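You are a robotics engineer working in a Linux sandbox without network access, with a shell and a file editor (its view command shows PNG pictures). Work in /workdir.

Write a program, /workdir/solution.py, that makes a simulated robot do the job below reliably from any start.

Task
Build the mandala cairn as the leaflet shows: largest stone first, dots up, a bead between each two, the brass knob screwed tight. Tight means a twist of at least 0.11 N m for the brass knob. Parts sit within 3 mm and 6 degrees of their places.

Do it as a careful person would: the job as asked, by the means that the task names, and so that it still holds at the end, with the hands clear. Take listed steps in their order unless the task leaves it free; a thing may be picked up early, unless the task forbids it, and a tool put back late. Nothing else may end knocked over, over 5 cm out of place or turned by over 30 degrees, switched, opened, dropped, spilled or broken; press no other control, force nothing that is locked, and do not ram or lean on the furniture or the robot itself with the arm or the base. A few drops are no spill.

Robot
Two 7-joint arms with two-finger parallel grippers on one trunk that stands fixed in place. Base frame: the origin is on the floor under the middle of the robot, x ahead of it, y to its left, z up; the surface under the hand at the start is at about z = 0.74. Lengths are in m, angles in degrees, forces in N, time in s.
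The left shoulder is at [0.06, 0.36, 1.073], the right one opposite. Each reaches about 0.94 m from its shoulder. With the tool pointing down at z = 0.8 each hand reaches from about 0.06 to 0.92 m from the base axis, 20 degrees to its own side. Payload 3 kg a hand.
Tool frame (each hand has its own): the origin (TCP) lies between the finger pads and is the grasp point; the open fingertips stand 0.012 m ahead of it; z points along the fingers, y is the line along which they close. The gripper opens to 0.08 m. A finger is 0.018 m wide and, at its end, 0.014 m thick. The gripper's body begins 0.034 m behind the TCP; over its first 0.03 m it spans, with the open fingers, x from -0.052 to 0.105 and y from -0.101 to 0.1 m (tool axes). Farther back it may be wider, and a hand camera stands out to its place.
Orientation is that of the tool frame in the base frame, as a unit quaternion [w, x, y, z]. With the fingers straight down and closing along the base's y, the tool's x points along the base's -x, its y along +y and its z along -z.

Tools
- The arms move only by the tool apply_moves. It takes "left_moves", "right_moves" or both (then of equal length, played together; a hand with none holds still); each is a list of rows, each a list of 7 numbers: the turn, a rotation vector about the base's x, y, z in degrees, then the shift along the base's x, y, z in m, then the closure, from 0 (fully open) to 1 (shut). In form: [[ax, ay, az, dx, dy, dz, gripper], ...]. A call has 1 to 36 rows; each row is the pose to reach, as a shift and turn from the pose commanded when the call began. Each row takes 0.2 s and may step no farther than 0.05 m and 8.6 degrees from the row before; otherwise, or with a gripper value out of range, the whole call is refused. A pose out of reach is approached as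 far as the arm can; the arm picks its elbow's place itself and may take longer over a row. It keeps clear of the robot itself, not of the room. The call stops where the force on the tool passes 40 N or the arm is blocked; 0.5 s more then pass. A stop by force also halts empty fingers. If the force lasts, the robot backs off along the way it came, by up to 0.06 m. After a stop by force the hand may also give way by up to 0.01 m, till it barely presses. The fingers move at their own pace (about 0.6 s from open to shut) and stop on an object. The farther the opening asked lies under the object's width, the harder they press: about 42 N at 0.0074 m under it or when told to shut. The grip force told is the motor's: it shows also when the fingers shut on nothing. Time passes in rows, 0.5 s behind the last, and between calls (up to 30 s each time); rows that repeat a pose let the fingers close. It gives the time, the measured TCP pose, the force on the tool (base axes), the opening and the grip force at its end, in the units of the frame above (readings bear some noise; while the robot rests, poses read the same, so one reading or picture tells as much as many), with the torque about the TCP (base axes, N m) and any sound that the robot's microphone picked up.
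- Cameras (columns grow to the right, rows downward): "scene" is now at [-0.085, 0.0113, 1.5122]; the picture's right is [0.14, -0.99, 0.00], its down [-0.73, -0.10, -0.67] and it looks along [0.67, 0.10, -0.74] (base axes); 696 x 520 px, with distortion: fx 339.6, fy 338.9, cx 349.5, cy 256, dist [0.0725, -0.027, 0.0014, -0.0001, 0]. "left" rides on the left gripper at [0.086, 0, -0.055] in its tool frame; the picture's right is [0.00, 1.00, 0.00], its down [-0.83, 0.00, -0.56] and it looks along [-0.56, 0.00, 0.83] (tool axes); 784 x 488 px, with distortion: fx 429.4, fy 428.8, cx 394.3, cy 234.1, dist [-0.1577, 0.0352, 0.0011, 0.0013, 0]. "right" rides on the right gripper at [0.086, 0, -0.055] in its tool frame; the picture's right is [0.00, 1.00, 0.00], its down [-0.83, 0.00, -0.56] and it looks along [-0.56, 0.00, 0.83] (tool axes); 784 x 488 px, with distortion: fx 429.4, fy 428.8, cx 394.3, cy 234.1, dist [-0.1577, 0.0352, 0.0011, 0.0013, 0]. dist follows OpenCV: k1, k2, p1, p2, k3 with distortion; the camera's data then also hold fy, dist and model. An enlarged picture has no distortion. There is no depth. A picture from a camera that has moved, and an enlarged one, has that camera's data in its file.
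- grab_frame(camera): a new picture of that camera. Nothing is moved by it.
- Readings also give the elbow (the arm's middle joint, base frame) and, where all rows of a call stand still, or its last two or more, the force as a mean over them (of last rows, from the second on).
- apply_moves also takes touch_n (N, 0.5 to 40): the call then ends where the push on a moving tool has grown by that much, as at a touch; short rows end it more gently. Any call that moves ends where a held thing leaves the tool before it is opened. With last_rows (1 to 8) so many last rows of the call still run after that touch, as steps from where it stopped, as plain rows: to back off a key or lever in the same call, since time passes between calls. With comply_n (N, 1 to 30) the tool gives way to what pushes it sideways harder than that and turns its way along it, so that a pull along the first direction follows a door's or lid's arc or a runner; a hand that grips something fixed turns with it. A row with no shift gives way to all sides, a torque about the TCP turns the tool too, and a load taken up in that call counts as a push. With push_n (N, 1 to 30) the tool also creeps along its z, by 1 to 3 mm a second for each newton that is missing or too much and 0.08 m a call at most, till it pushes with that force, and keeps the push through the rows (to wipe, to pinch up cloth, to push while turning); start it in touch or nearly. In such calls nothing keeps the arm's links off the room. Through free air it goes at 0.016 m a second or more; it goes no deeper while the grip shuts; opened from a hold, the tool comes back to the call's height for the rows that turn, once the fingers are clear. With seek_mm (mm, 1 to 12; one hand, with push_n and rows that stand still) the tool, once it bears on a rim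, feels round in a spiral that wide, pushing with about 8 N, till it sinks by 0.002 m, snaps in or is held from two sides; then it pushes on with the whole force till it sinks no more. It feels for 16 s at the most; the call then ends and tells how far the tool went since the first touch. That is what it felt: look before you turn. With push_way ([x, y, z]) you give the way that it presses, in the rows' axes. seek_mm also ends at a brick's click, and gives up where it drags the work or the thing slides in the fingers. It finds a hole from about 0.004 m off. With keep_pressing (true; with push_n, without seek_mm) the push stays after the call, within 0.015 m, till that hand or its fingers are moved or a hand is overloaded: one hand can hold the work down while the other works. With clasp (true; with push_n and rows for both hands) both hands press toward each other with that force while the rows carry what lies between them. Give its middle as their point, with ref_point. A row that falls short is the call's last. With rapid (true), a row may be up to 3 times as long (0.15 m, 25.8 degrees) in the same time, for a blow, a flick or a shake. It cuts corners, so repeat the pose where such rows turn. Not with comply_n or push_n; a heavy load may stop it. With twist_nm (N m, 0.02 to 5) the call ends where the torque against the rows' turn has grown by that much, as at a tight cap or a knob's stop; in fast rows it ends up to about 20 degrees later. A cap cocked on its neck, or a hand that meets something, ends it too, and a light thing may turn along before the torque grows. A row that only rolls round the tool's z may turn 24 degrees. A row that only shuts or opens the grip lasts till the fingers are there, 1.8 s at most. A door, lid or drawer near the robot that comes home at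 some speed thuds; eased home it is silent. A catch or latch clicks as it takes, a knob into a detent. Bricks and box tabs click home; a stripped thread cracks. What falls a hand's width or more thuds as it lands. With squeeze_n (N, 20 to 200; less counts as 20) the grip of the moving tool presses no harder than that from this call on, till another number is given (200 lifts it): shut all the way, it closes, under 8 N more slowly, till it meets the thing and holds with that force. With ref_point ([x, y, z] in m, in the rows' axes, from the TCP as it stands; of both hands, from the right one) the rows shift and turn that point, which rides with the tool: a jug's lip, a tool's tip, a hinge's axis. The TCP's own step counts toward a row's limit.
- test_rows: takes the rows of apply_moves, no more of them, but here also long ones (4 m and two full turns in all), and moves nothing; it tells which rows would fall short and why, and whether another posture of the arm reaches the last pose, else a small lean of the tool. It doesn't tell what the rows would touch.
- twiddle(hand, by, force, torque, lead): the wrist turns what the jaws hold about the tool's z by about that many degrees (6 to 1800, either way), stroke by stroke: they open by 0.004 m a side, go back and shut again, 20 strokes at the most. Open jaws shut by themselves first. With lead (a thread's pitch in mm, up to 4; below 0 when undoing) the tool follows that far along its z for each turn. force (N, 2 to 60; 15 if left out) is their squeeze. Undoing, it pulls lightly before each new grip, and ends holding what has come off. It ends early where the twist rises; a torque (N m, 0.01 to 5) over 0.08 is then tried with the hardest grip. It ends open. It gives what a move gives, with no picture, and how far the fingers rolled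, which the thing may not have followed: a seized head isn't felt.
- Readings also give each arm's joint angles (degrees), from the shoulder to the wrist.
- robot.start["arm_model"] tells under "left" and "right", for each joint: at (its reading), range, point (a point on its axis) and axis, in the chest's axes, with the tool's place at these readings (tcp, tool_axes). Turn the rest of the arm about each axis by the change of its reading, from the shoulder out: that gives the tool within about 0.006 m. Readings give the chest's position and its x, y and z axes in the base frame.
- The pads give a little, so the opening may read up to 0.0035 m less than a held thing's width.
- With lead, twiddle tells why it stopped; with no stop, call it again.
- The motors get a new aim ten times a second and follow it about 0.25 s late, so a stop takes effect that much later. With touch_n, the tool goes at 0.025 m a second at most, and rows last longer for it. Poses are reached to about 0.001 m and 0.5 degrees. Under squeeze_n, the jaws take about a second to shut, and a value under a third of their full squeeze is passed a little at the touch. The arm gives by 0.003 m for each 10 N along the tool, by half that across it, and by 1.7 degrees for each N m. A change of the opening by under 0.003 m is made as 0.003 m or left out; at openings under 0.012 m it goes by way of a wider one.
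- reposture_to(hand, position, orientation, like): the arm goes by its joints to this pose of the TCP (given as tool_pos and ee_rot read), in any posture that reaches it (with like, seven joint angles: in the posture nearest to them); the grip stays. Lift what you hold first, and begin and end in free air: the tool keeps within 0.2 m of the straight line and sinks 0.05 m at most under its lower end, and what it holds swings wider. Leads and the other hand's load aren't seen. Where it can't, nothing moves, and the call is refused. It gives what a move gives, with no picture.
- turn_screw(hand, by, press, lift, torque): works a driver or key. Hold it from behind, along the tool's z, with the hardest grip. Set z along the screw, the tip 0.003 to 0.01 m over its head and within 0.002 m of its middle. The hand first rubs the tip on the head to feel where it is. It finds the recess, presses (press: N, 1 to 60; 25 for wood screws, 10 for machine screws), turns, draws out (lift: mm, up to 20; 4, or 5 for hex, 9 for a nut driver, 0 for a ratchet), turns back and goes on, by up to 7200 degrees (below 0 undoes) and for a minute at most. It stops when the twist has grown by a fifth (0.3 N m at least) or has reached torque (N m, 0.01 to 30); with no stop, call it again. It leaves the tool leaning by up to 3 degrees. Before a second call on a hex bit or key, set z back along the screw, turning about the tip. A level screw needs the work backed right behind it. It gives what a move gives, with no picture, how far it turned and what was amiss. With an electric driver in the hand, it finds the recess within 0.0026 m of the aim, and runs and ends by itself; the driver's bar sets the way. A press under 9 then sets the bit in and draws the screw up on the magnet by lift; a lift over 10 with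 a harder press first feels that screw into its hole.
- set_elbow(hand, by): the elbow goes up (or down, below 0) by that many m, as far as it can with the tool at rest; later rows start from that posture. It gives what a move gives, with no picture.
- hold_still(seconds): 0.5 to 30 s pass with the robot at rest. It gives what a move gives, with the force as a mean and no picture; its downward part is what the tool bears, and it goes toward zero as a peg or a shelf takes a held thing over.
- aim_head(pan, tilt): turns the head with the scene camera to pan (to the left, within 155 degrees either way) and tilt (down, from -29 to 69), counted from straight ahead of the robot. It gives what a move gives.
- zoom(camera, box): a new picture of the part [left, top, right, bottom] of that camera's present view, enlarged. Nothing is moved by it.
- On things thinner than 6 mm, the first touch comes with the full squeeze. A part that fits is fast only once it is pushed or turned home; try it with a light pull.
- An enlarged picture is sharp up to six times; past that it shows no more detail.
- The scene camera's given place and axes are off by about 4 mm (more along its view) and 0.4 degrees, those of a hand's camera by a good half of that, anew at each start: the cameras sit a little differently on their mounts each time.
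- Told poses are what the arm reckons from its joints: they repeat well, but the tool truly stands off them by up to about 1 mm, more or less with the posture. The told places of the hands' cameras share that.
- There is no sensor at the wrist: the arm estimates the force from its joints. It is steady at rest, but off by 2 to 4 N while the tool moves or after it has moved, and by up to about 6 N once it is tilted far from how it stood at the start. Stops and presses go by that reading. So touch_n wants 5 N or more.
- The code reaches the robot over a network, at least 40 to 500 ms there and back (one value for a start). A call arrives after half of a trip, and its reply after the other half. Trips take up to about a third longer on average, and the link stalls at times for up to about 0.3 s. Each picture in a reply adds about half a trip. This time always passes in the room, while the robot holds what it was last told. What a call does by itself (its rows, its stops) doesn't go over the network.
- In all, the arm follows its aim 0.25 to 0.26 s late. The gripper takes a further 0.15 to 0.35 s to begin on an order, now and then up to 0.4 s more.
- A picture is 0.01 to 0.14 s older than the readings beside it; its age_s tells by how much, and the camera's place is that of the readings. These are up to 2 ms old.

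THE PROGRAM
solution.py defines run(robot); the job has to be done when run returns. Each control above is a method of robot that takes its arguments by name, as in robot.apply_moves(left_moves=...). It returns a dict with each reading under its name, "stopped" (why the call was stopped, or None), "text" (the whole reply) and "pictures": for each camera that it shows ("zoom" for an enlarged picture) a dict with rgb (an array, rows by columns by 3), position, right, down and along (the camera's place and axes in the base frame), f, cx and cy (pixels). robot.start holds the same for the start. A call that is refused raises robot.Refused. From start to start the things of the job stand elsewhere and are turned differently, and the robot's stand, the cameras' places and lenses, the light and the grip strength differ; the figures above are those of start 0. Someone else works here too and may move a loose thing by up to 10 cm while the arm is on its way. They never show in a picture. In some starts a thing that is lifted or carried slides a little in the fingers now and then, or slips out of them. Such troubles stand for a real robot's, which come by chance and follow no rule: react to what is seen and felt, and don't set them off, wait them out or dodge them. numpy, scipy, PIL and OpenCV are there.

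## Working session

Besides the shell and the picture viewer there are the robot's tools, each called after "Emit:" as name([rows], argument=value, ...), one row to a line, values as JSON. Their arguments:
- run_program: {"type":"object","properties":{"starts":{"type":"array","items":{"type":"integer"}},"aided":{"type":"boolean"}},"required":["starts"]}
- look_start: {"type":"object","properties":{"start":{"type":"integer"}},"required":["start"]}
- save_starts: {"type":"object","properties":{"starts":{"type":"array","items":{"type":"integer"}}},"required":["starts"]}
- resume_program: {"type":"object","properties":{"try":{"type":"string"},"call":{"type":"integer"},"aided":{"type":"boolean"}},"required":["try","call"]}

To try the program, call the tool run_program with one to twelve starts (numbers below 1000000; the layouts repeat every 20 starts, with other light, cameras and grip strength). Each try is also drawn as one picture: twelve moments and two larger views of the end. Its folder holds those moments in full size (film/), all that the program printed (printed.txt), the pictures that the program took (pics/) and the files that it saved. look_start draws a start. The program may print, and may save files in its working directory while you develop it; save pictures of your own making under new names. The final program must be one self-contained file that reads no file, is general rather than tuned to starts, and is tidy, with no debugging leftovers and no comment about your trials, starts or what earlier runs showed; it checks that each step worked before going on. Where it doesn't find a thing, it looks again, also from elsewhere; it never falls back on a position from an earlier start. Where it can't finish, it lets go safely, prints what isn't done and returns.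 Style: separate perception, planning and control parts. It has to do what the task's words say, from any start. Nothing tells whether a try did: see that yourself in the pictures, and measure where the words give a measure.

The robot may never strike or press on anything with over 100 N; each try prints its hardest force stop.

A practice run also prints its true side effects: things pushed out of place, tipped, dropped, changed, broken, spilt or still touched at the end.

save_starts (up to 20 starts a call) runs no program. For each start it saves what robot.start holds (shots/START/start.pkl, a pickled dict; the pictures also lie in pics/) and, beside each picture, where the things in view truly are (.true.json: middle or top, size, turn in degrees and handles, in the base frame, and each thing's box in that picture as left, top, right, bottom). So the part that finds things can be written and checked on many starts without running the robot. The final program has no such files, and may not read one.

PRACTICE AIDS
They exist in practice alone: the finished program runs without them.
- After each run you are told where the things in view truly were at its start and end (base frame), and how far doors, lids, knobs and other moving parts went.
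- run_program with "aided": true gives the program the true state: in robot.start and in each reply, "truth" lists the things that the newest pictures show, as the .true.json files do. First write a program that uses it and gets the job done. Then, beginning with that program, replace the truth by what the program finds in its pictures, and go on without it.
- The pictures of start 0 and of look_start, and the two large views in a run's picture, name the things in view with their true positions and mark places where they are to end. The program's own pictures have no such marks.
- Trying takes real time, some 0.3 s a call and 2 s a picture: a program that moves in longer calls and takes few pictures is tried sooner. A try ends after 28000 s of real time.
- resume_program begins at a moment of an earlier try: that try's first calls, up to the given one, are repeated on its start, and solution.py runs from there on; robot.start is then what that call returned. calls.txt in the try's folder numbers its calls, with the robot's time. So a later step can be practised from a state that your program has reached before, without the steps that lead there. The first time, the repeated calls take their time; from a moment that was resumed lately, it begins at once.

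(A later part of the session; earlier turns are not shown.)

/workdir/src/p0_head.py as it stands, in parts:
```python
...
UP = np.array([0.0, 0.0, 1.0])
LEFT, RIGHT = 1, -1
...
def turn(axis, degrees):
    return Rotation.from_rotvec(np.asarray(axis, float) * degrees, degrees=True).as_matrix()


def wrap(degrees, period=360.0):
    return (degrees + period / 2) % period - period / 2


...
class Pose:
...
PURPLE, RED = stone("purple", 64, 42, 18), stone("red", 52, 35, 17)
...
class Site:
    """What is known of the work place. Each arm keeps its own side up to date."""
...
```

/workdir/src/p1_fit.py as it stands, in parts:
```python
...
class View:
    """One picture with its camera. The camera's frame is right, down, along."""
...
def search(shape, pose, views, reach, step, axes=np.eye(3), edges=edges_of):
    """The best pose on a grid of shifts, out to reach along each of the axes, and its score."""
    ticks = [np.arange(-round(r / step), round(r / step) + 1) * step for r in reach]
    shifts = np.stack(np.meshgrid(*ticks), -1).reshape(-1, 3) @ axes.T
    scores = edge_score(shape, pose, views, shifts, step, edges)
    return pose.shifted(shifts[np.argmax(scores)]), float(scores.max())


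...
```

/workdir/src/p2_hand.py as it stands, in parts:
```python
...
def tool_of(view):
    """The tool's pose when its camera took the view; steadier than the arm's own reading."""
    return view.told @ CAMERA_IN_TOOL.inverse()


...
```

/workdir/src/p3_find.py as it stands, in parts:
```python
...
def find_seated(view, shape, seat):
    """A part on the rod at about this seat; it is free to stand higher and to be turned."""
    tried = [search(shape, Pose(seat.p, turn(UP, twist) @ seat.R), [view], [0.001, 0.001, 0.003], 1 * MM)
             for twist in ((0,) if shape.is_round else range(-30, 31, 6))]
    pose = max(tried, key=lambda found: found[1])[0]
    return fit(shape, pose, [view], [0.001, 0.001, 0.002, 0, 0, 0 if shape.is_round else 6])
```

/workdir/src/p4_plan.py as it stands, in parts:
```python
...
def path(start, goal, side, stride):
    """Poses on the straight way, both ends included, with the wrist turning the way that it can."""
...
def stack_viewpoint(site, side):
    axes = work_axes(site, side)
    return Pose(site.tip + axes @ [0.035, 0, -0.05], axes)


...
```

View /workdir/runs/031_start2011/film.png

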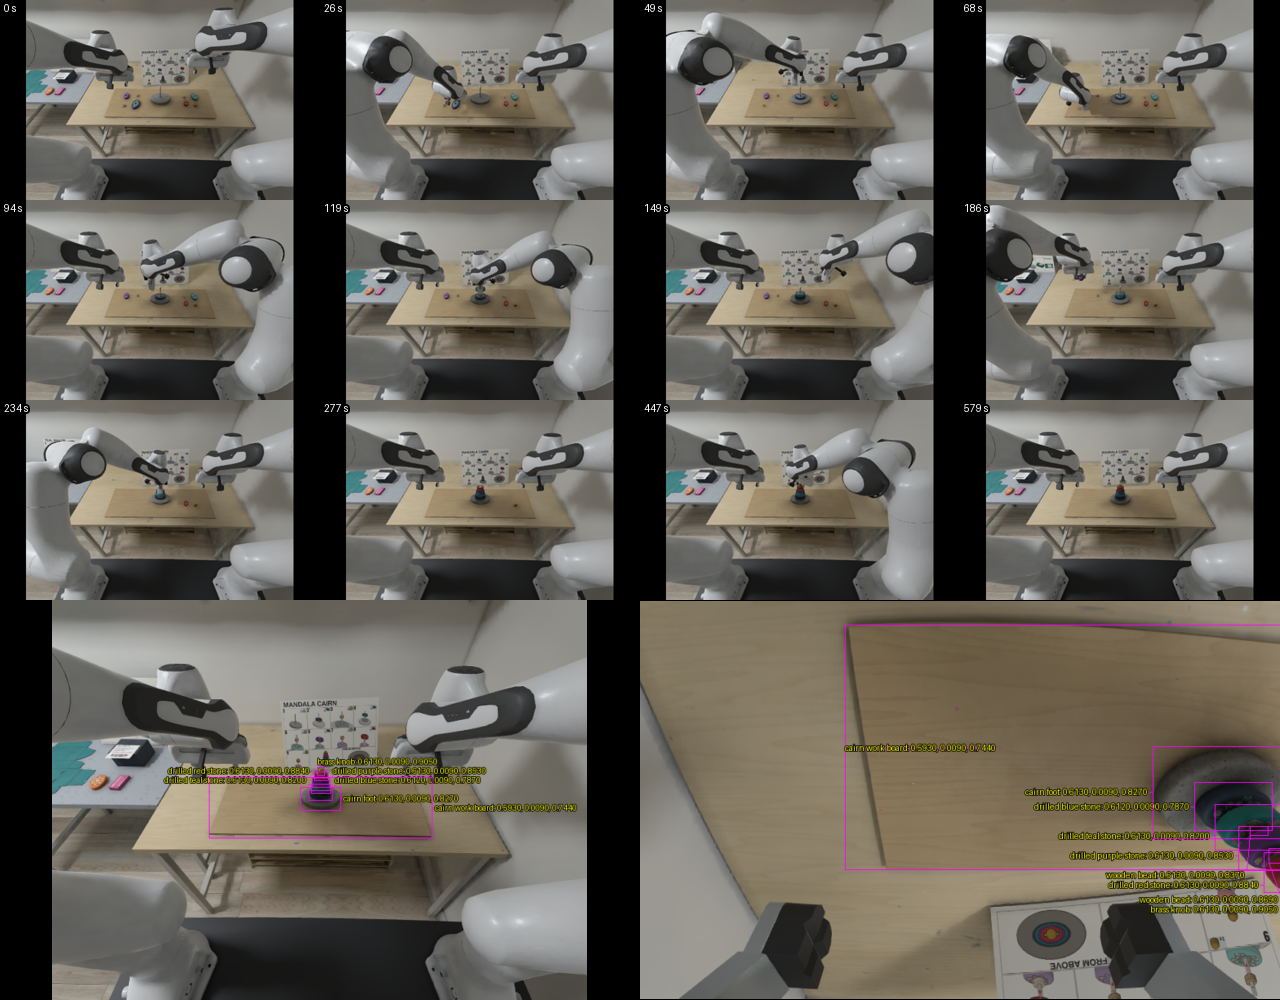

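```bash
cd /workdir; cp solution.py keep/v4_final.py; rm -rf keep/src_v4; cp -r src keep/src_v4; for d in runs/031_start* runs/024_start*; do echo -n "${d#runs/}: "; awk '{ if ($4=="twiddle") printf "%d:%.0fs ", $1, $2-p; p=$2 }' $d/calls.txt; echo; done
```

```text
031_start2010: 213:70s 215:70s 217:67s 219:13s 220:13s 
031_start2011: 198:60s 200:68s 202:70s 204:26s 206:13s 207:13s 
031_start2012: 197:59s 199:64s 201:64s 203:28s 205:12s 206:13s 
031_start2013: 213:58s 215:64s 217:67s 219:59s 221:13s 222:13s 
031_start2014: 198:67s 200:70s 202:76s 204:39s 206:14s 207:13s 
031_start2015: 240:63s 242:62s 244:65s 246:64s 248:47s 250:13s 251:13s 
031_start2016: 231:60s 233:59s 235:56s 237:13s 238:13s 
031_start2017: 198:59s 200:65s 202:66s 204:40s 206:13s 207:13s 
031_start2018: 222:70s 224:63s 226:61s 228:28s 230:13s 231:14s 
031_start2019: 251:70s 253:69s 255:65s 257:14s 258:13s 
024_start2000: 264:67s 266:60s 268:54s 270:13s 271:12s 
024_start2001: 214:58s 216:56s 218:66s 220:12s 221:12s 
024_start2002: 288:60s 290:60s 292:61s 294:13s 295:14s 
024_start2003: 197:67s 199:65s 201:71s 203:13s 204:12s 
024_start2004: 246:70s 248:70s 250:67s 252:49s 254:13s 255:12s 
024_start2005: 197:71s 199:71s 201:65s 203:60s 205:14s 207:14s 208:13s 
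024_start2006: 264:71s 266:60s 268:49s 270:71s 272:13s 274:12s 275:12s 
024_start2007: 198:61s 200:68s 202:74s 204:13s 205:14s 
024_start2008: 197:70s 199:69s 201:71s 203:30s 205:13s 206:13s 
024_start2009: 197:61s 199:70s 201:80s 203:14s 204:13s 
```

```bash
cd /workdir && cat dev/tools.py | head -40; cat > dev/t30.py <<'E'
import sys,glob,json,re
sys.path.insert(0,'/workdir/keep')
from v4_final import *
from PIL import Image
def load(f):
    d=json.load(open(f)); d['rgb']=np.array(Image.open(f[:-4]+'png').convert('RGB')); return d
feet={2010:(.663,-.041),2011:(.613,.009),2012:(.613,-.041),2013:(.562,.009),2014:(.663,.009),2015:(.713,-.091),2016:(.463,.011),2017:(.613,-.041),2018:(.613,-.091),2019:(.663,-.09)}
for s,(x,y) in feet.items():
    site=Site(Pose(np.array([x,y,0.763]),turn(UP,90)))
    out=[]
    for f in sorted(glob.glob(f'/workdir/runs/031_start{s}/pics/*_right.json')+glob.glob(f'/workdir/runs/031_start{s}/pics/*_left.json'))[-12:]:
        v=View(load(f)); t=tool_of(v)
        if np.linalg.norm(t.p-stack_viewpoint(site,RIGHT if 'right' in f else LEFT).p)>0.008: continue
        seat=site.seat(6)
        p,_=search(RED,seat.pose,[v],[.004,.004,.004],.001)
        p,sup=find_seated(v,RED,p)
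        if sup>0.6: out.append(f"{f.split('/')[-1][:3]}: {wrap(p.yaw-90,180):.1f} ({sup:.2f})")
    print(s,out)
E
python3 dev/t30.py
```

```text
import glob,pickle,json,os,sys,numpy as np,cv2,time
from PIL import Image
np.set_printoptions(precision=4,suppress=True,linewidth=170)
SRC=''.join(open(f).read() for f in sorted(glob.glob('/workdir/src/p*.py')))
exec(compile(SRC,'solution','exec'),globals())
def loadp(f):
    d=pickle.load(open(f,'rb')); l=d['last']; p=d['p']
    d['h']=h=min(('left','right'),key=lambda h:np.linalg.norm(np.array(l[h+'_tool_pos'])-p['position']))
    d['gap']=l[h+'_finger_gap']; return d
def loadpng(f):
    p=json.load(open(f[:-4]+'.json')); p['rgb']=np.array(Image.open(f).convert('RGB')); return p
def draw(view,items,crop=None,size=(600,400),text='',edges=None):
    pts=[]
    for shape,pose in items:
        P,N=(edges or edges_of)(shape,pose,view); pts.append(view.project(pose.apply(P)))
    pts=np.vstack(pts) if pts else np.zeros((0,2))
    if crop is None or not len(pts): lo=np.zeros(2); s=min(size[0]/view.size[0],size[1]/view.size[1])
    else:
        c=(pts.min(0)+pts.max(0))/2; ext=np.ptp(pts,axis=0)*crop+4; s=min(size[0]/ext[0],size[1]/ext[1]); lo=c-np.array(size)/2/s
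    im=cv2.warpAffine(view.rgb[:,:,::-1],np.array([[s,0,-lo[0]*s],[0,s,-lo[1]*s]]),size,flags=cv2.INTER_CUBIC)
    for u in (pts-lo)*s: cv2.circle(im,tuple(np.round(u*16).astype(int)),14,(0,255,0),-1,cv2.LINE_AA,4)
    cv2.putText(im,text,(3,14),0,0.45,(0,255,255),1); return im
def sheet(ims,cols,out='/workdir/pics/a.png'):
    ims=list(ims)
    while len(ims)%cols: ims.append(np.zeros_like(ims[0]))
    cv2.imwrite(out,np.vstack([np.hstack(ims[i:i+cols]) for i in range(0,len(ims),cols)]))
SH={'blue':BLUE,'teal':TEAL,'purple':PURPLE,'red':RED,'bead':BEAD,'knob':KNOB,'foot':FOOT}
def start_corr(s):
    d=pickle.load(open(f'/workdir/shots/{s}/start.pkl','rb'))
    return {h:camera_correction([d['pictures'][h]],d[h+'_finger_gap'])[0] for h in('left','right')}
def mkview(f,C):
    d=loadp(f); v=View(d['p'],C[d['h']]); tool=v.told@CAMERA_IN_TOOL.inverse(); hide_fingers(v,tool,d['gap']); return v,tool,d
def hide_fingers(v,tool,gap): v.hidden=without_fingers(v,gap).hidden
def _hide(self,pts): self.hidden=self.without([pts]).hidden
View.hide=_hide
2010 ['219: 3.0 (0.82)', '245: 2.7 (0.78)', '263: -0.5 (0.85)']
2011 ['204: 4.4 (0.83)', '231: 13.4 (0.62)']
2012 ['200: 3.7 (0.82)', '227: 3.4 (0.74)', '247: -0.9 (0.71)']
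2013 ['219: 3.4 (0.78)', '245: 3.0 (0.77)', '265: 0.0 (0.72)']
2014 ['202: 3.9 (0.82)', '250: -0.7 (0.74)']
2015 ['248: 2.8 (0.81)', '274: 2.3 (0.78)', '296: -2.8 (0.72)']
2016 ['240: 3.1 (0.82)', '266: 2.8 (0.74)', '283: -0.0 (0.78)']
2017 ['204: 3.8 (0.80)', '231: 1.7 (0.71)', '251: -0.3 (0.72)']
2018 ['228: 3.2 (0.84)', '254: 3.0 (0.75)', '274: -0.8 (0.77)']
2019 ['250: 3.4 (0.84)', '286: -0.1 (0.69)', '302: -4.1 (0.72)']
```

```bash
cd /workdir && md5sum solution.py keep/v4_final.py && wc -l solution.py && ls && ls src keep && cat build.sh
```

```text
362331369c9cab2953ba536c6b3d9071  solution.py
362331369c9cab2953ba536c6b3d9071  keep/v4_final.py
1510 solution.py
build.sh
dev
keep
pics
runs
shots
solution.py
src
start0
keep:
src_v2
src_v3
src_v4
v2.py
v3_dev.py
v4_final.py

src:
p0_head.py
p1_fit.py
p2_hand.py
p3_find.py
p4_plan.py
p5_arm.py
p6_build.py
#!/bin/bash
cd /workdir
if [ "$1" = final ]; then cat src/p*.py | grep -v '# DEBUG$' > solution.py; else cat src/p*.py > solution.py; fi
python3 -c "import ast;ast.parse(open('solution.py').read())" && wc -l solution.py
```

```bash
cd /workdir && cat src/p0_head.py && cat src/p6_build.py
```

```text
"""Build the mandala cairn: four stones and three beads on the rod, then the brass knob.

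Perception fits the known shapes of the parts to the edges in the hand cameras' pictures.
Planning chooses grips and viewpoints. Control moves the arms and checks each step.
Lengths are in metres and angles in degrees unless a name says otherwise.
"""
import copy
from dataclasses import dataclass, field, replace

import cv2
import numpy as np
from scipy.spatial.transform import Rotation

MM = 0.001
UP = np.array([0.0, 0.0, 1.0])
LEFT, RIGHT = 1, -1


# ======================================================================================
# The model: geometry, the shapes of the kit, and what stands where
# ======================================================================================

def turn(axis, degrees):
    return Rotation.from_rotvec(np.asarray(axis, float) * degrees, degrees=True).as_matrix()


def wrap(degrees, period=360.0):
    return (degrees + period / 2) % period - period / 2


def heading(vector):
    return float(np.degrees(np.arctan2(vector[1], vector[0])))


def level(degrees):
    """The horizontal unit vector with this heading."""
    return turn(UP, degrees)[:, 0]


UPSIDE_DOWN = turn((1, 0, 0), 180)


@dataclass
class Pose:
    p: np.ndarray
    R: np.ndarray = field(default_factory=lambda: np.eye(3))

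    def apply(self, points):
        return np.asarray(points) @ self.R.T + self.p

    def __matmul__(self, other):
        return Pose(self.apply(other.p), self.R @ other.R)

    def inverse(self):
        return Pose(-self.R.T @ self.p, self.R.T)

    def shifted(self, shift):
        return Pose(self.p + shift, self.R)

    @property
    def yaw(self):
        return heading(self.R[:, 0])

    @property
    def tilt(self):
        return float(np.degrees(np.arccos(np.clip(self.R[2, 2], -1, 1))))


def ring(a, b, z, count=48):
    t = np.linspace(0, 2 * np.pi, count, endpoint=False)
    return np.column_stack([a * np.cos(t), b * np.sin(t), np.full(count, z)])


@dataclass(eq=False)
class Shape:
    """A convex body round its own z axis, with its middle at the origin."""
    name: str
    colour: str
    length: float
    width: float
    height: float
    hull: np.ndarray
    rims: tuple = ()            # (radius, z) of the circles that show on its top

    @property
    def is_round(self):
        return self.length == self.width


def pebble(name, colour, length, width, height, edge, rims=()):
    """An elliptic slab with rounded edges; sizes in millimetres."""
    rings = []
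    for t in np.radians([0, 22, 45, 68, 90]):
        inset, z = edge * (1 - np.cos(t)), height / 2 - edge * (1 - np.sin(t))
        rings += [ring(length / 2 - inset, width / 2 - inset, side * z, 72) for side in (-1, 1)]
    return Shape(name, colour, length * MM, width * MM, height * MM, np.vstack(rings) * MM,
                 tuple((r * MM, z * MM) for r, z in rims))


def lathed(name, colour, profile, rims=()):
    """A turned part from its (radius, z) profile; sizes in millimetres."""
    hull = np.vstack([ring(r, r, z) for r, z in profile]) * MM
    size = 2 * max(r for r, _ in profile) * MM
    return Shape(name, colour, size, size, float(np.ptp(hull[:, 2])), hull,
                 tuple((r * MM, z * MM) for r, z in rims))


def stone(colour, length, width, height):
    return pebble(f"{colour} stone", colour, length, width, height, 3.6, [(4.5, height / 2 - 1.3)])


BLUE, TEAL = stone("blue", 88, 56, 20), stone("teal", 76, 49, 19)
PURPLE, RED = stone("purple", 64, 42, 18), stone("red", 52, 35, 17)
BEAD = lathed("bead", "wood", [(9, -7), (11, -5), (11, 5), (9, 7)], [(9, 7), (5.5, 7), (4.5, 6)])
KNOB = lathed("brass knob", "brass", [(11.5, -13), (12.4, -12)]
              + [(12.4 * np.cos(t), 1 + 12 * np.sin(t)) for t in np.radians(range(0, 91, 10))])
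FOOT = pebble("foot", "grey", 160, 110, 28, 5.0)
ROD_END = lathed("rod", "steel", [(4, -8), (4, 6.1), (3, 8)], [(3, 8)])
ROD_LENGTH = 0.129              # from the foot's top to the rod's tip
THREAD_PITCH = 1.25             # mm
KNOB_LEAD_IN = 0.0055           # how far the rod enters the knob before the thread bites
CAIRN = (BLUE, BEAD, TEAL, BEAD, PURPLE, BEAD, RED, KNOB)       # from the bottom up
BOARD_GUESS = 0.749             # the work board's top, until the foot and the rod are measured


@dataclass(eq=False)
class Part:
    shape: Shape
    pose: Pose
    support: float = 1.0        # the share of its edges that the pictures bore out

    @property
    def top(self):
        return self.pose.p + UP * self.shape.height / 2

    def body(self, scale=1.0):
        return self.pose.apply(self.shape.hull * scale)

    def outline(self):
        """Its widest ring, at the height of its top."""
        return self.pose.apply(ring(self.shape.length / 2, self.shape.width / 2, self.shape.height / 2))

    def lies_under(self, point):
        x, y, _ = self.pose.inverse().apply(point)
        return np.hypot(x / self.shape.length, y / self.shape.width) < 0.55


@dataclass
class Site:
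    """What is known of the work place. Each arm keeps its own side up to date."""
    foot: Pose
    threaded: int = 0
    loose: dict = field(default_factory=lambda: {LEFT: [], RIGHT: []})
    leaflet: dict = field(default_factory=lambda: {LEFT: np.zeros((0, 3)), RIGHT: np.zeros((0, 3))})

    @property
    def base(self):
        """The point on the board under the rod."""
        return self.foot.p - UP * FOOT.height / 2

    @property
    def tip(self):
        return self.base + UP * (FOOT.height + ROD_LENGTH)

    def seat(self, index):
        """The place of the part with this number in the finished cairn."""
        shape = CAIRN[index]
        height = FOOT.height + sum(below.height for below in CAIRN[:index]) + shape.height / 2
        return Part(shape, Pose(self.base + UP * height, self.foot.R))

    def next_place(self):
        """Where the next part stands once it is on the rod; the knob has yet to be screwed down."""
        if CAIRN[self.threaded] is KNOB:
            return Part(KNOB, Pose(self.tip + UP * (KNOB.height / 2 - KNOB_LEAD_IN)))
        return self.seat(self.threaded)

    def stack(self):
        return [self.seat(index) for index in range(self.threaded)]

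    def rod(self, from_z=0.0):
        """Points round the rod, from its tip down to the foot or to this height."""
        length = min(self.tip[2] - from_z, ROD_LENGTH)
        return self.tip + np.vstack([ring(5 * MM, 5 * MM, z, 12) for z in np.linspace(-length, 0, 33)])

    def above(self, z):
        """The bodies of the rod and of the parts on it, as far as they stand higher than z."""
        return [self.rod(z)] + [part.body(1.12) for part in self.stack() if part.pose.p[2] > z]

    def wanted(self):
        """The shapes of which a part still lies loose."""
        return list({shape.name: shape for shape in CAIRN[self.threaded:]}.values())

    def obstacles(self, taken):
        """Points that a hand has to keep clear of while it handles this part."""
        others = [part for parts in self.loose.values() for part in parts
                  if part.shape is not taken.shape
                  or (part.shape is BEAD and np.linalg.norm(part.pose.p - taken.pose.p) > 0.02)]
        others += [Part(FOOT, self.foot), *self.stack()]
        return np.vstack([part.outline() for part in others] + [self.rod(), *self.leaflet.values()])

    def on_board(self, part):
        """The part as it lies flat on the board with its top up, or None if it lies otherwise."""
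        middle = np.append(part.pose.p[:2], self.base[2] + part.shape.height / 2)
        if part.pose.tilt > 8 or abs(part.pose.p[2] - middle[2]) > 0.0045:
            return None
        return Part(part.shape, Pose(middle, turn(UP, part.pose.yaw)))


# ======================================================================================
# Control: the job, step by step
# ======================================================================================

ATTEMPTS = 12                   # for each part
TIGHT = 0.11                    # N m on the knob


class GiveUp(Exception):
    """The job cannot be finished."""


class Builder:
    def __init__(self, robot):
        self.link = Link(robot)
        self.arms = {side: Arm(self.link, side) for side in (LEFT, RIGHT)}
        self.arm = self.arms[LEFT]  # the one at work; the other waits at its post
        self.site = None
        self.taken_at = None        # the tool's pose where the present load was picked up
        self.undone = []            # steps that had to be passed over

    def say(self, text):
        print(f"{self.link.readings['time']:6.1f} s  {text}")
        debug(self.link, "##", text)  # DEBUG

    # ---------------------------------------------------------------- looking round

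    def find_foot_from_head(self, first=None):
        """Look for the foot with the head's camera, turning the head until it shows."""
        board_z = self.site.base[2] if self.site else BOARD_GUESS
        foot = find_foot(View(first), board_z) if first else None
        for pan, tilt in ((0, 48), (20, 48), (-20, 48), (0, 62)):
            if foot:
                break
            self.link.call("aim_head", pan=pan, tilt=tilt)
            foot = find_foot(View(self.link.call("grab_frame", camera="scene")["pictures"]["scene"]), board_z)
        return foot

    def spread_arms(self):
        """Take both hands back and outward, so that they hide nothing from the head."""
        self.link.play({arm: path(arm.tool, Pose(np.array([0.4, 0.42 * side, 1.05]), facing(0)), side, 0.04)
                        for side, arm in self.arms.items()})

    def go_to_posts(self):
        for arm in self.arms.values():
            arm.rise(self.site)
            if not arm.load:
                arm.set_opening(FULL_OPENING)
        away = {arm: path(arm.tool, post(self.site, side), side, 0.04)
                for side, arm in self.arms.items() if not arm.is_at(post(self.site, side))}
        stopped = self.link.play(away) if away else None
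        self.arm.check_load(stopped)
        for arm in away:
            arm.untwist()
        if stopped:
            raise Trouble(f"the hands did not get to their posts: {stopped}")

    def work_with(self, arm):
        if arm is not self.arm:
            self.go_to_posts()
            self.arm = arm

    def get_bearings(self):
        """Find the foot, calibrate the hands' cameras, and measure the rod."""
        start = self.link.readings["pictures"]
        foot = self.find_foot_from_head(start["scene"])
        if not foot:
            self.spread_arms()
            foot = self.find_foot_from_head()
        if not foot:
            raise GiveUp("the cairn's foot is not to be seen")
        site = self.site = Site(foot)
        self.go_to_posts()
        views = {}
        for side, arm in self.arms.items():
            picture = arm.picture()
            arm.calibrate([start[arm.name], picture])
            views[side] = arm.view_of(picture)
        site.foot = refit_foot(views.values(), site, 0.024) or foot
        for side, view in views.items():
            note_side(view, site, side)
        self.measure_foot()

    def find_foot_again(self):
        self.say("the foot is not where it was")
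        self.go_to_posts()
        foot = self.find_foot_from_head()
        if not foot:
            raise Trouble("the cairn's foot is not to be seen")
        self.site.foot = foot
        self.go_to_posts()
        self.site.foot = refit_foot([arm.look() for arm in self.arms.values()], self.site, 0.024) or foot

    def measure_rod(self):
        """Measure the rod's tip from two sides, with the camera of the hand that is to work on it."""
        arm, site = self.arm, self.site
        for _ in range(3):
            views = []
            for viewpoint in rod_viewpoints(site, arm.side):
                arm.move(viewpoint)
                views.append(arm.look_closely(site.tip - UP * np.array([[0], [0.016]]), 0.016))
            tip = find_tip(views, site.tip)
            debug(self.link, f"rod {tip if tip is None else np.round(tip, 4)}")  # DEBUG
            if tip is not None:
                site.foot = site.foot.shifted(tip - site.tip)
                return
            self.find_foot_again()
        raise Trouble("the rod's tip is not to be seen")

    def measure_foot(self):
        """Measure where the rod stands and, from above, how the foot is turned."""
        site = self.site
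        self.measure_rod()
        from_above = refit_foot([self.look_at_stack()], site, 0.005) or site.foot
        debug(self.link, f"foot {np.round(site.foot.p, 4)} {site.foot.yaw:.1f} close {from_above.yaw:.1f}")  # DEBUG
        site.foot = Pose(site.foot.p, from_above.R)

    def look_at_stack(self):
        self.arm.rise(self.site)
        self.arm.move(stack_viewpoint(self.site, self.arm.side))
        return self.arm.look()

    def see_on_rod(self, seat):
        """The pose of a part that belongs at this seat, if it shows there."""
        view = self.look_at_stack().without([] if seat.shape is KNOB else [self.site.rod(seat.top[2])])
        pose, support = find_seated(view, seat.shape, seat.pose)
        debug(self.link, f"seated {seat.shape.name} {np.round((pose.p - seat.pose.p) * 1000, 1)} yaw {wrap(pose.yaw - seat.pose.yaw, 180):.1f} support {support:.2f}")  # DEBUG
        return pose if support > 0.68 else None

    # ---------------------------------------------------------------- finding a part

    def survey(self, arm):
        """Look at this arm's half of the board from its post."""
        self.go_to_posts()
        view = arm.look()
        if not refit_foot([view], self.site, 0.005):
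            self.find_foot_again()
            view = arm.look()
        note_side(view, self.site, arm.side)
        return view

    def laid_out(self, shape):
        """The parts of this shape that lie flat on the board. The arm on their side is put to work."""
        def known(arm):
            return [part for part in self.site.loose[arm.side] if part.shape is shape and lies_flat(part)]

        for arm in sorted(self.arms.values(), key=lambda arm: (not known(arm), arm is not self.arm)):
            self.survey(arm)
            self.work_with(arm)
            yield from known(arm)

    def suspects(self, shape):
        """Every place where such a part may lie, as seen from the posts and then from elsewhere.

        One on the cairn comes first, for the next stone would shut it in.
        """
        def rank(found):
            arm, part = found
            _, y, z = part.pose.p - site.base
            return part.support + 0.5 * (z > FOOT.height) + y * arm.side

        site = self.site
        seen = [(arm, part) for side, arm in self.arms.items()
                for part in find_suspects(self.survey(arm), site, side, shape)]
        debug(self.link, "suspects", *[f"{rank((a, p)):.2f} {a.name} {np.round(p.pose.p, 3)}" for a, p in seen])  # DEBUG
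        for arm, part in sorted(seen, key=rank, reverse=True):
< truncated lines 375-381 >
...k(), site, side, shape)

    def examined(self, shape):
        """The parts of this shape, wherever and however they lie, each after two close looks."""
        site = self.site
        for rough in self.suspects(shape):
            views = []
            for viewpoint in part_viewpoints(site, self.arm.side, rough.pose.p):
                self.arm.move(viewpoint)
                views.append(self.arm.look_closely(rough.body(), 0.025).without(site.above(rough.pose.p[2])))
            pose = find_fallen(views, shape, rough.pose) if views else None
            debug(self.link, "examined", np.round(rough.pose.p, 3), pose and f"{np.round(pose.p, 4)} tilt {pose.tilt:.0f} way {heading(pose.R[:, 2]):.0f}")  # DEBUG
            if pose and np.linalg.norm((pose.p - site.base)[:2]) > 0.01:
                yield site.on_board(Part(shape, pose)) or Part(shape, pose)

    def choose(self, shape, attempt):
        """A part and a grip on it. After a mishap the search is closer and other grips are liked."""
        for part in self.examined(shape) if attempt else self.laid_out(shape):
            side = self.arm.side
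            grip = plan_grip(self.site, side, part, (-60, -60, 10, -130)[attempt % 4] * side)
            debug(self.link, f"take {shape.name} {np.round(part.pose.p, 3)} {part.pose.yaw:.0f} with {self.arm.name}", grip and f"yaw {wrist_yaw(grip.tool.R, side):.0f} lean {grip.lean} opening {grip.opening:.3f} width {grip.width:.3f} room {clearance(grip.tool, grip.opening, self.site.obstacles(part)):.3f}")  # DEBUG
            if grip:
                return part, grip
        raise Trouble(f"no {shape.name} is to be seen where a hand can take it")

    # ---------------------------------------------------------------- picking up and setting down

    def look_at(self, part):
        """A last, close look at a part on the board before the hand goes down to it."""
        view, shape = self.arm.look(), part.shape
        middle = np.append(part.pose.p[:2], self.site.base[2])
        near = [seen for seen in sightings(view, shape, middle, (0.09, 0.09))
                if lies_flat(seen) and np.linalg.norm(seen.pose.p - part.pose.p) < 0.012]
        if not near:
            raise Trouble(f"the {shape.name} does not lie as it was seen")
        if not shape.is_round and not shows_dots(view, shape, near[0].pose):
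            raise Trouble(f"the {shape.name} shows no dots")
        return near[0]

    def grasp(self, part, grip):
        arm, shape = self.arm, part.shape
        arm.set_opening(grip.opening)
        if arm.come_down(self.site, grip.tool, 10) > 0.006:
            raise Trouble(f"the fingers met something over the {shape.name}")
        arm.shut(40)
        self.taken_at = arm.tool
        arm.load = Part(shape, grip.tool.inverse() @ part.pose)
        if not shape.width - 0.005 < arm.gap < grip.width + 0.003:
            raise Trouble(f"the fingers did not shut on the {shape.name} as they should")
        arm.rise(self.site)

    def pick_up(self, part, grip):
        """Take a part that lies flat on the board."""
        self.arm.set_opening(grip.opening)
        self.arm.move(aloft(self.site, grip.tool))
        self.arm.move(grip.tool.shifted(UP * LOOK_HEIGHT))
        seen = self.look_at(part)
        twist = 0 if part.shape.is_round else wrap(seen.pose.yaw - part.pose.yaw, 180)
        tool = turned_about(grip.tool, part.pose.p, twist).shifted(seen.pose.p - part.pose.p)
        if part.shape.is_round:
            seen = Part(part.shape, Pose(seen.pose.p, turn(UP, tool.yaw)))
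        self.grasp(seen, replace(grip, tool=tool))

    def lay_right(self, part, grip):
        """Take a part that lies awkwardly, and set it down in a free place more nearly upright."""
        self.say(f"the {part.shape.name} has to be laid right first")
        arm = self.arm
        self.grasp(part, grip)
        release = plan_release(self.site, arm.side, arm.load, self.site.obstacles(part))
        arm.come_down(self.site, release, 8)
        debug(self.link, "release", np.round(release.p, 3), np.round(release.R[:, 2], 2), f"tilt {(release @ arm.load.pose).tilt:.0f} short {arm.tool.p[2] - release.p[2]:.4f}", arm.reading("joint angles"))  # DEBUG
        arm.let_go()
        arm.move(arm.tool.shifted(-0.05 * arm.tool.R[:, 2]), 0.015)
        arm.rise(self.site)

    def put_back(self):
        """Set a load down where it was picked up, and leave the hand open and aloft."""
        arm = self.arm
        try:
            if arm.load and np.linalg.norm(arm.tool.p - self.taken_at.p) > 0.01:
                arm.come_down(self.site, self.taken_at.shifted(-UP * 0.002), 6)
        except Slipped as trouble:
            self.say(trouble)
        arm.let_go()
        arm.rise(self.site)

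    # ---------------------------------------------------------------- threading

    def measure_load(self):
        """See how the part lies in the fingers. Returns the tool's pose at that look."""
        arm, shape = self.arm, self.arm.load.shape
        view = arm.look_closely(arm.tool.apply(arm.load.body()), 0.012)
        tool = tool_of(view)
        pose, support = find_held(view, tool, shape, tool @ arm.load.pose)
        arm.check_load()
        debug(self.link, f"held {shape.name} {np.round(tool.inverse().apply(pose.p) * 1000, 1)} at {np.round(pose.p, 4)} yaw {wrap(pose.yaw - tool.yaw, 180):.1f} abs {wrap(pose.yaw - self.site.foot.yaw, 180):.1f} tilt {pose.tilt:.1f} support {support:.2f} gap {arm.gap}")  # DEBUG
        if support < 0.45:
            raise Trouble(f"the {shape.name} does not show between the fingers")
        arm.load = Part(shape, tool.inverse() @ pose)
        return tool

    def over_rod(self, underside_z):
        return tool_for(self.site, self.arm.side, self.arm.load, underside_z)

    def line_up(self, doubtful):
        """Bring the part's hole just over the rod's tip. In doubt, the rod is measured anew."""
        arm = self.arm
        if not doubtful:
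            arm.move(self.over_rod(self.site.tip[2] + 0.018))
            view = arm.look().without([arm.tool.apply(arm.load.body(1.2))])
            doubtful = not refit_foot([view], self.site, 0.005)
            debug(self.link, "foot support", settle(FOOT, self.site.foot, [view.without(self.site.above(0))], 0.005)[1])  # DEBUG
        if doubtful:
            arm.rise(self.site)
            self.measure_rod()
            arm.move(self.over_rod(self.site.tip[2] + 0.018))
        for _ in range(3):
            tool = self.measure_load()
            if (tool @ arm.load.pose).tilt > 25:
                raise Trouble(f"the {arm.load.shape.name} hangs askew in the fingers")
            goal = self.over_rod(self.site.tip[2] + 0.003)
            arm.move(goal, 0.01, start=tool)
            if np.linalg.norm((goal.p - tool.p)[:2]) < 0.002 and angle_between(goal, tool) < 4:
                break

    def slide_on(self, underside_z):
        """Lower the part over the rod, giving way sideways, as far as the palm allows."""
        arm = self.arm
        for caught in range(4):
            self.line_up(doubtful=caught > 0)
            lowest = max(self.over_rod(underside_z).p[2], self.site.tip[2] - PALM + 0.003)
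            arm.advance(at_height(arm.tool, lowest), 0.0035, touch_n=12, comply_n=3)
            debug(self.link, f"in {np.round(arm.tool.p, 4)} short {arm.tool.p[2] - lowest:.4f} F {arm.reading('wrist_force')}")  # DEBUG
            if lowest + 0.003 < arm.tool.p[2] < self.over_rod(self.site.tip[2] - 0.01).p[2]:
                self.say(f"the {arm.load.shape.name} sits on the shoulder where the thread ends")
                arm.stay(2, push_n=5, seek_mm=2)
                debug(self.link, f"sought {np.round(arm.tool.p, 4)} short {arm.tool.p[2] - lowest:.4f}", self.link.readings["stopped"])  # DEBUG
                arm.advance(at_height(arm.tool, max(arm.tool.p[2], lowest)))
            if arm.tool.p[2] < lowest + 0.003:
                return
            self.say(f"the {arm.load.shape.name} caught on the rod")
        raise Trouble(f"the {arm.load.shape.name} does not go onto the rod")

    def thread(self, seat):
        """Thread a stone or a bead, turn it like the foot and let it slide to its seat."""
        arm, shape = self.arm, seat.shape
        self.slide_on(seat.pose.p[2] - shape.height / 2 + 0.001)
        tool = self.measure_load()
        held = tool @ arm.load.pose
        if np.linalg.norm((held.p - seat.pose.p)[:2]) > 0.007:
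            raise Trouble(f"the {shape.name} is not round the rod")
        twist = turn_wanted(seat, held)
        if abs(twist) > 0.8:
            arm.advance(turned_about(tool, held.p, twist), start=tool)
        arm.let_go()

    def turn_on_rod(self, seat, pose):
        """Take hold of a threaded stone that lies in this pose, and turn it into line."""
        arm = self.arm
        arm.set_opening(seat.shape.width + 0.016)
        pinch = plan_pinch(arm.side, Part(seat.shape, Pose(seat.pose.p, pose.R)))
        if not in_reach(self.site, arm.side, pinch) or arm.come_down(self.site, pinch, 8) > 0.004:
            raise Trouble(f"the fingers do not get round the {seat.shape.name}")
        arm.shut(20)
        debug(self.link, "pinch", np.round(arm.tool.p - seat.pose.p, 4), arm.gap, arm.reading("wrist_force"), arm.reading("joint angles"))  # DEBUG
        arm.advance(turned_about(arm.tool, seat.pose.p, turn_wanted(seat, pose)).shifted(UP * 0.001))
        arm.let_go(0.016)

    def square_up(self, pose):
        """See to it that the newest stone, last seen in this pose, lies in line with the foot."""
        site, name = self.site, CAIRN[self.site.threaded].name
        for _ in range(3):
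            if in_line(site.next_place(), pose):
                return
            self.say(f"the {name} does not show in line with the foot")
            try:
                if pose:
                    self.turn_on_rod(site.next_place(), pose)
            except Trouble as trouble:
                self.say(trouble)
            self.go_to_posts()
            self.measure_foot()
            pose = self.see_on_rod(site.next_place())
        if not in_line(site.next_place(), pose):
            self.undone.append(f"turning the {name} into line")

    # ---------------------------------------------------------------- the knob

    def start_knob(self):
        """Set the knob on the rod's end and give it a first quarter turn under a light push."""
        arm = self.arm
        for caught in range(4):
            self.line_up(doubtful=caught > 0)
            arm.advance(at_height(arm.tool, self.over_rod(self.site.tip[2] - 0.009).p[2]),
                        0.0015, touch_n=7, comply_n=3)
            knob = arm.tool @ arm.load.pose
            debug(self.link, f"knob in {np.round(arm.tool.p, 4)} depth {self.site.tip[2] - knob.p[2] + KNOB.height / 2:.4f} F {arm.reading('wrist_force')}")  # DEBUG
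            if knob.p[2] - KNOB.height / 2 < self.site.tip[2] - 0.0035:
                break
            self.say("the knob caught on the rod")
        else:
            raise Trouble("the knob does not go onto the rod")
        arm.stay(4, push_n=6)
        tool = arm.tool
        poses = [turned_about(tool, (tool @ arm.load.pose).p, by) for by in np.linspace(0, -90, 12)]
        arm.check_load(self.link.play({arm: poses}, push_n=6))
        arm.let_go(0.014)

    def reach_round_knob(self, room):
        """Centre the open fingers on the knob, their tips this far over the top stone."""
        arm, stone_top = self.arm, self.site.seat(len(CAIRN) - 2).top
        goal = Pose(stone_top + UP * (FINGERTIP + room), facing(wrist_yaw(arm.tool.R, arm.side)))
        if np.linalg.norm((goal.p - arm.tool.p)[:2]) > 0.005:
            arm.move(aloft(self.site, goal))
        arm.move(goal, 0.015)

    def tighten_knob(self):
        """Run the knob down lightly, then twist it well past the torque that counts as tight.

        A weak grip may slip before the last twist is reached; the one before it is the proof.
        """
        arm = self.arm
        for _ in range(8):
            self.reach_round_knob(0.008)
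            if arm.twist(720, 0.06):
                self.reach_round_knob(0.004)
                if arm.twist(60, 1.4 * TIGHT) or arm.twist(30, 1.15 * TIGHT):
                    arm.twist(30, 2 * TIGHT)
                    return
        raise GiveUp("the knob does not get tight")

    # ---------------------------------------------------------------- the whole job

    def add_part(self):
        """Fetch the next part and put it on the rod, beginning anew whenever a step fails."""
        shape = CAIRN[self.site.threaded]
        for attempt in range(ATTEMPTS):
            try:
                part, grip = self.choose(shape, attempt)
                if grip.lean or not self.site.on_board(part):
                    self.lay_right(part, grip)
                    continue
                self.measure_rod()
                self.pick_up(part, grip)
                if shape is KNOB:
                    self.start_knob()
                else:
                    self.thread(self.site.next_place())
            except Trouble as trouble:
                self.say(trouble)
                self.put_back()
                if not isinstance(trouble, Slipped):
                    continue
            pose = self.see_on_rod(self.site.next_place())
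            if not pose and shape is not KNOB:
                self.measure_rod()
                pose = self.see_on_rod(self.site.next_place())
            if pose:
                self.square_up(pose)
                self.site.threaded += 1
                self.say(f"the {shape.name} is on the rod")
                return
            self.say(f"the {shape.name} is not on the rod")
        raise GiveUp(f"the {shape.name} could not be put on the rod")

    def build(self):
        self.get_bearings()
        while self.site.threaded < len(CAIRN):
            self.add_part()
        self.tighten_knob()
        if not self.see_on_rod(self.site.seat(len(CAIRN) - 1)):
            raise GiveUp("the knob resists turning, but it does not show down on the top stone")
        self.go_to_posts()
        self.say("the cairn is built and the knob is tight")
        if self.undone:
            self.say(f"not done: {', '.join(self.undone)}")

    def give_up(self, reason):
        loose = CAIRN[self.site.threaded:] if self.site else CAIRN
        self.undone += [f"adding the {shape.name}" for shape in loose] + ["tightening the knob"]
        self.say(f"giving up: {reason}; not done: {', '.join(self.undone)}")
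        if self.site:
            self.put_back()
            self.go_to_posts()


def run(robot):
    builder = Builder(robot)
    try:
        builder.build()
    except (GiveUp, Trouble, robot.Refused) as reason:
        try:
            builder.give_up(reason)
        except (Trouble, robot.Refused) as trouble:
            builder.say(f"the hands could not be taken clear: {trouble}")
```

```bash
cd /workdir && cat src/p5_arm.py && ls dev runs
```

```text
# ======================================================================================
# Control: the arms
# ======================================================================================

def debug(link, *what):  # DEBUG
    open("debug.txt", "a").write(f"{link.readings['time']:6.1f} " + " ".join(map(str, what)) + "\n")  # DEBUG
class Trouble(Exception):
    """A step did not work. It can be tried again."""


class Slipped(Trouble):
    """The part has left the fingers."""


class Link:
    """The robot's controls and its latest readings."""

    def __init__(self, robot):
        self.robot, self.readings = robot, robot.start

    def call(self, control, **arguments):
        reply = getattr(self.robot, control)(**arguments)
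        [debug(self, line) for line in reply["text"].splitlines() if "sound" in line.lower() or "heard" in line.lower()]  # DEBUG
        if "left_tool_pos" in reply:
            self.readings = reply
        return reply

    def play(self, paths, **options):
        """Move arms along their paths together. Tells why they stopped short, if they did."""
        length = max(map(len, paths.values()))
        for first in range(0, length - 1, 20):
            rows = {f"{arm.name}_moves": [arm.row(poses[min(first, len(poses) - 1)],
                                                  poses[min(step, len(poses) - 1)])
                                          for step in range(first + 1, min(first + 21, length + 1))]
                    for arm, poses in paths.items()}
            stopped = self.call("apply_moves", **rows, **options)["stopped"]
            if stopped:
                return stopped
        return None


class Arm:
    """One arm with its gripper and camera."""

    def __init__(self, link, side):
        self.link, self.side = link, side
        self.name = "left" if side == LEFT else "right"
        self.lens = View(link.readings["pictures"][self.name])
        self.correction = None
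        self.closure = 0.0
        self.load = None            # the part in the fingers, with its pose in the tool's frame

    def reading(self, name):
        return self.link.readings[f"{self.name}_{name}"]

    @property
    def tool(self):
        w, x, y, z = self.reading("ee_rot")
        return Pose(np.array(self.reading("tool_pos")), Rotation.from_quat([x, y, z, w]).as_matrix())

    @property
    def gap(self):
        return self.reading("finger_gap")

    def row(self, start, pose):
        turning = Rotation.from_matrix(pose.R @ start.R.T).as_rotvec(degrees=True)
        return [float(value) for value in (*turning, *(pose.p - start.p), self.closure)]

    def check_load(self, stopped=None):
        if self.load and ("left the tool" in (stopped or "") or self.gap < 0.6 * self.load.shape.width):
            name, self.load = self.load.shape.name, None
            raise Slipped(f"the {name} slipped out of the fingers")

    def advance(self, goal, stride=0.04, start=None, **options):
        """Move toward the goal; a touch may end the move before it."""
        stopped = self.link.play({self: path(start or self.tool, goal, self.side, stride)}, **options)
        self.check_load(stopped)
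        return stopped

    def is_at(self, goal):
        return np.linalg.norm(self.tool.p - goal.p) < 0.004 and angle_between(self.tool, goal) < 3

    def move(self, goal, stride=0.04, start=None):
        """Go to the goal through free air."""
        stopped = self.advance(goal, stride, start)
        if not stopped and not self.is_at(goal):
            stopped = self.advance(goal, stride)
        if stopped or not self.is_at(goal):
            raise Trouble(f"the {self.name} hand did not get to {np.round(goal.p, 3)}: {stopped}")

    def rise(self, site):
        """Go straight up, till the hand is clear of everything on the board."""
        goal = aloft(site, self.tool)
        if self.tool.p[2] < goal.p[2] - 0.01:
            self.move(goal)

    def untwist(self):
        """Roll a twisted upper arm back, or the elbow would swing out at the next reach."""
        debug(self.link, self.name, "joints", self.reading("joint angles"), self.reading("elbow"))  # DEBUG
        if abs(self.reading("joint angles")[2]) > 25:
            self.link.call("reposture_to", hand=self.name, position=list(self.reading("tool_pos")),
                           orientation=list(self.reading("ee_rot")), like=ELBOW_UP)
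            debug(self.link, self.name, "ELBOW", self.reading("joint angles"), self.reading("elbow"), self.link.readings["stopped"])  # DEBUG

    def come_down(self, site, goal, touch):
        """Go to the goal from above, the last stretch slowly. Tells how far over it a touch came."""
        if np.linalg.norm((goal.p - self.tool.p)[:2]) > 0.015 or angle_between(goal, self.tool) > 20:
            self.rise(site)
            for pose in way_over(site, self.side, goal):
                self.move(pose)
        self.move(goal.shifted(UP * 0.03))
        self.advance(goal, 0.005, touch_n=touch)
        return self.tool.p[2] - goal.p[2]

    def stay(self, rows, **options):
        self.check_load(self.link.play({self: [self.tool] * rows}, **options))

    def set_opening(self, opening):
        """The fingers go to this opening during the next move."""
        self.closure = float(np.clip(1 - opening / FULL_OPENING, 0, 1))

    def shut(self, squeeze):
        self.closure = 1.0
        self.stay(5, squeeze_n=squeeze)

    def let_go(self, spare=0.024):
        self.load = None
        self.set_opening(self.gap + spare)
        self.stay(4)

    def twist(self, degrees, torque):
        """Turn what stands between the fingers clockwise. Tells whether the torque was reached."""
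        reply = self.link.call("twiddle", hand=self.name, by=degrees, force=25, torque=torque,
                               lead=THREAD_PITCH)
        debug(self.link, "twiddle", degrees, torque, reply["stopped"], "|", " ".join(line for line in reply["text"].splitlines() if not line.startswith(("left_", "right_", "chest", "head"))), self.tool.p)  # DEBUG
        self.set_opening(self.gap)
        return "twist" in (reply["stopped"] or "")

    def picture(self, box=None):
        if box is None:
            return self.link.call("grab_frame", camera=self.name)["pictures"][self.name]
        return self.link.call("zoom", camera=self.name, box=box)["pictures"]["zoom"]

    def calibrate(self, pictures):
        correction, support = camera_correction(pictures, self.gap)
        if support > 0.5:
            self.correction = correction

    def view_of(self, picture):
        return without_fingers(View(picture, self.correction), self.gap)

    def look(self):
        return self.view_of(self.picture())

    def look_closely(self, points, margin):
        """An enlarged view of these points and so much round them."""
        self.lens.camera = self.tool @ CAMERA_IN_TOOL
        pixels, size = self.lens.project(points), self.lens.size
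        border = margin * self.lens.scale(points.mean(0))
        low, high = np.maximum(pixels.min(0) - border, 0), np.minimum(pixels.max(0) + border, size)
        half = size / 2 * np.clip(np.max((high - low) / size), 0.18, 1)
        middle = np.clip((low + high) / 2, half, size - half)
        return self.view_of(self.picture([int(edge) for edge in (*(middle - half), *(middle + half))]))
dev:
askew.py
drop.py
drop2.py
flip.py
lib.py
mont.py
out.png
pm.py
prof.py
reach.py
t1.py
t10.py
t11.py
t12.py
t13.py
t14.py
t15.py
t16.py
t17.py
t18.py
t19.py
t2.py
t20.py
t21.py
t22.py
t23.py
t24.py
t25.py
t26.py
t27.py
t3.py
t30.py
t4.py
t5.py
t6.py
t7.py
t8.py
t9.py
tools.py

runs:
002_start1
003_start0
004_start0
005_start0
006_start0
007_start0
008_start0
009_start0
011_start0
012_start11
012_start16
012_start2
012_start4
012_start6
012_start7
013_start22
013_start26
013_start28
013_start36
014_start20
014_start21
014_start23
014_start24
014_start25
014_start27
014_start29
014_start30
014_start31
014_start35
014_start39
014_start46
015_start1
015_start10
015_start12
015_start2
015_start3
015_start5
015_start7
015_start8
016_start1
016_start16
017_start16
017_start6
018_start1
018_start2
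018_start3
018_start4
018_start5
018_start7
018_start8
018_start9
019_start0
019_start1
019_start16
019_start2
020_start0
020_start16
020_start6
020_start8
021_start1
021_start16
021_start6
022_start6
023_start16
023_start6
024_start2000
024_start2001
024_start2002
024_start2003
024_start2004
024_start2005
024_start2006
024_start2007
024_start2008
024_start2009
025_start2000
026_start2000
027_start2002
028_start2003
029_start2003
030_start2003
031_start2010
031_start2011
031_start2012
031_start2013
031_start2014
031_start2015
031_start2016
031_start2017
031_start2018
031_start2019
```

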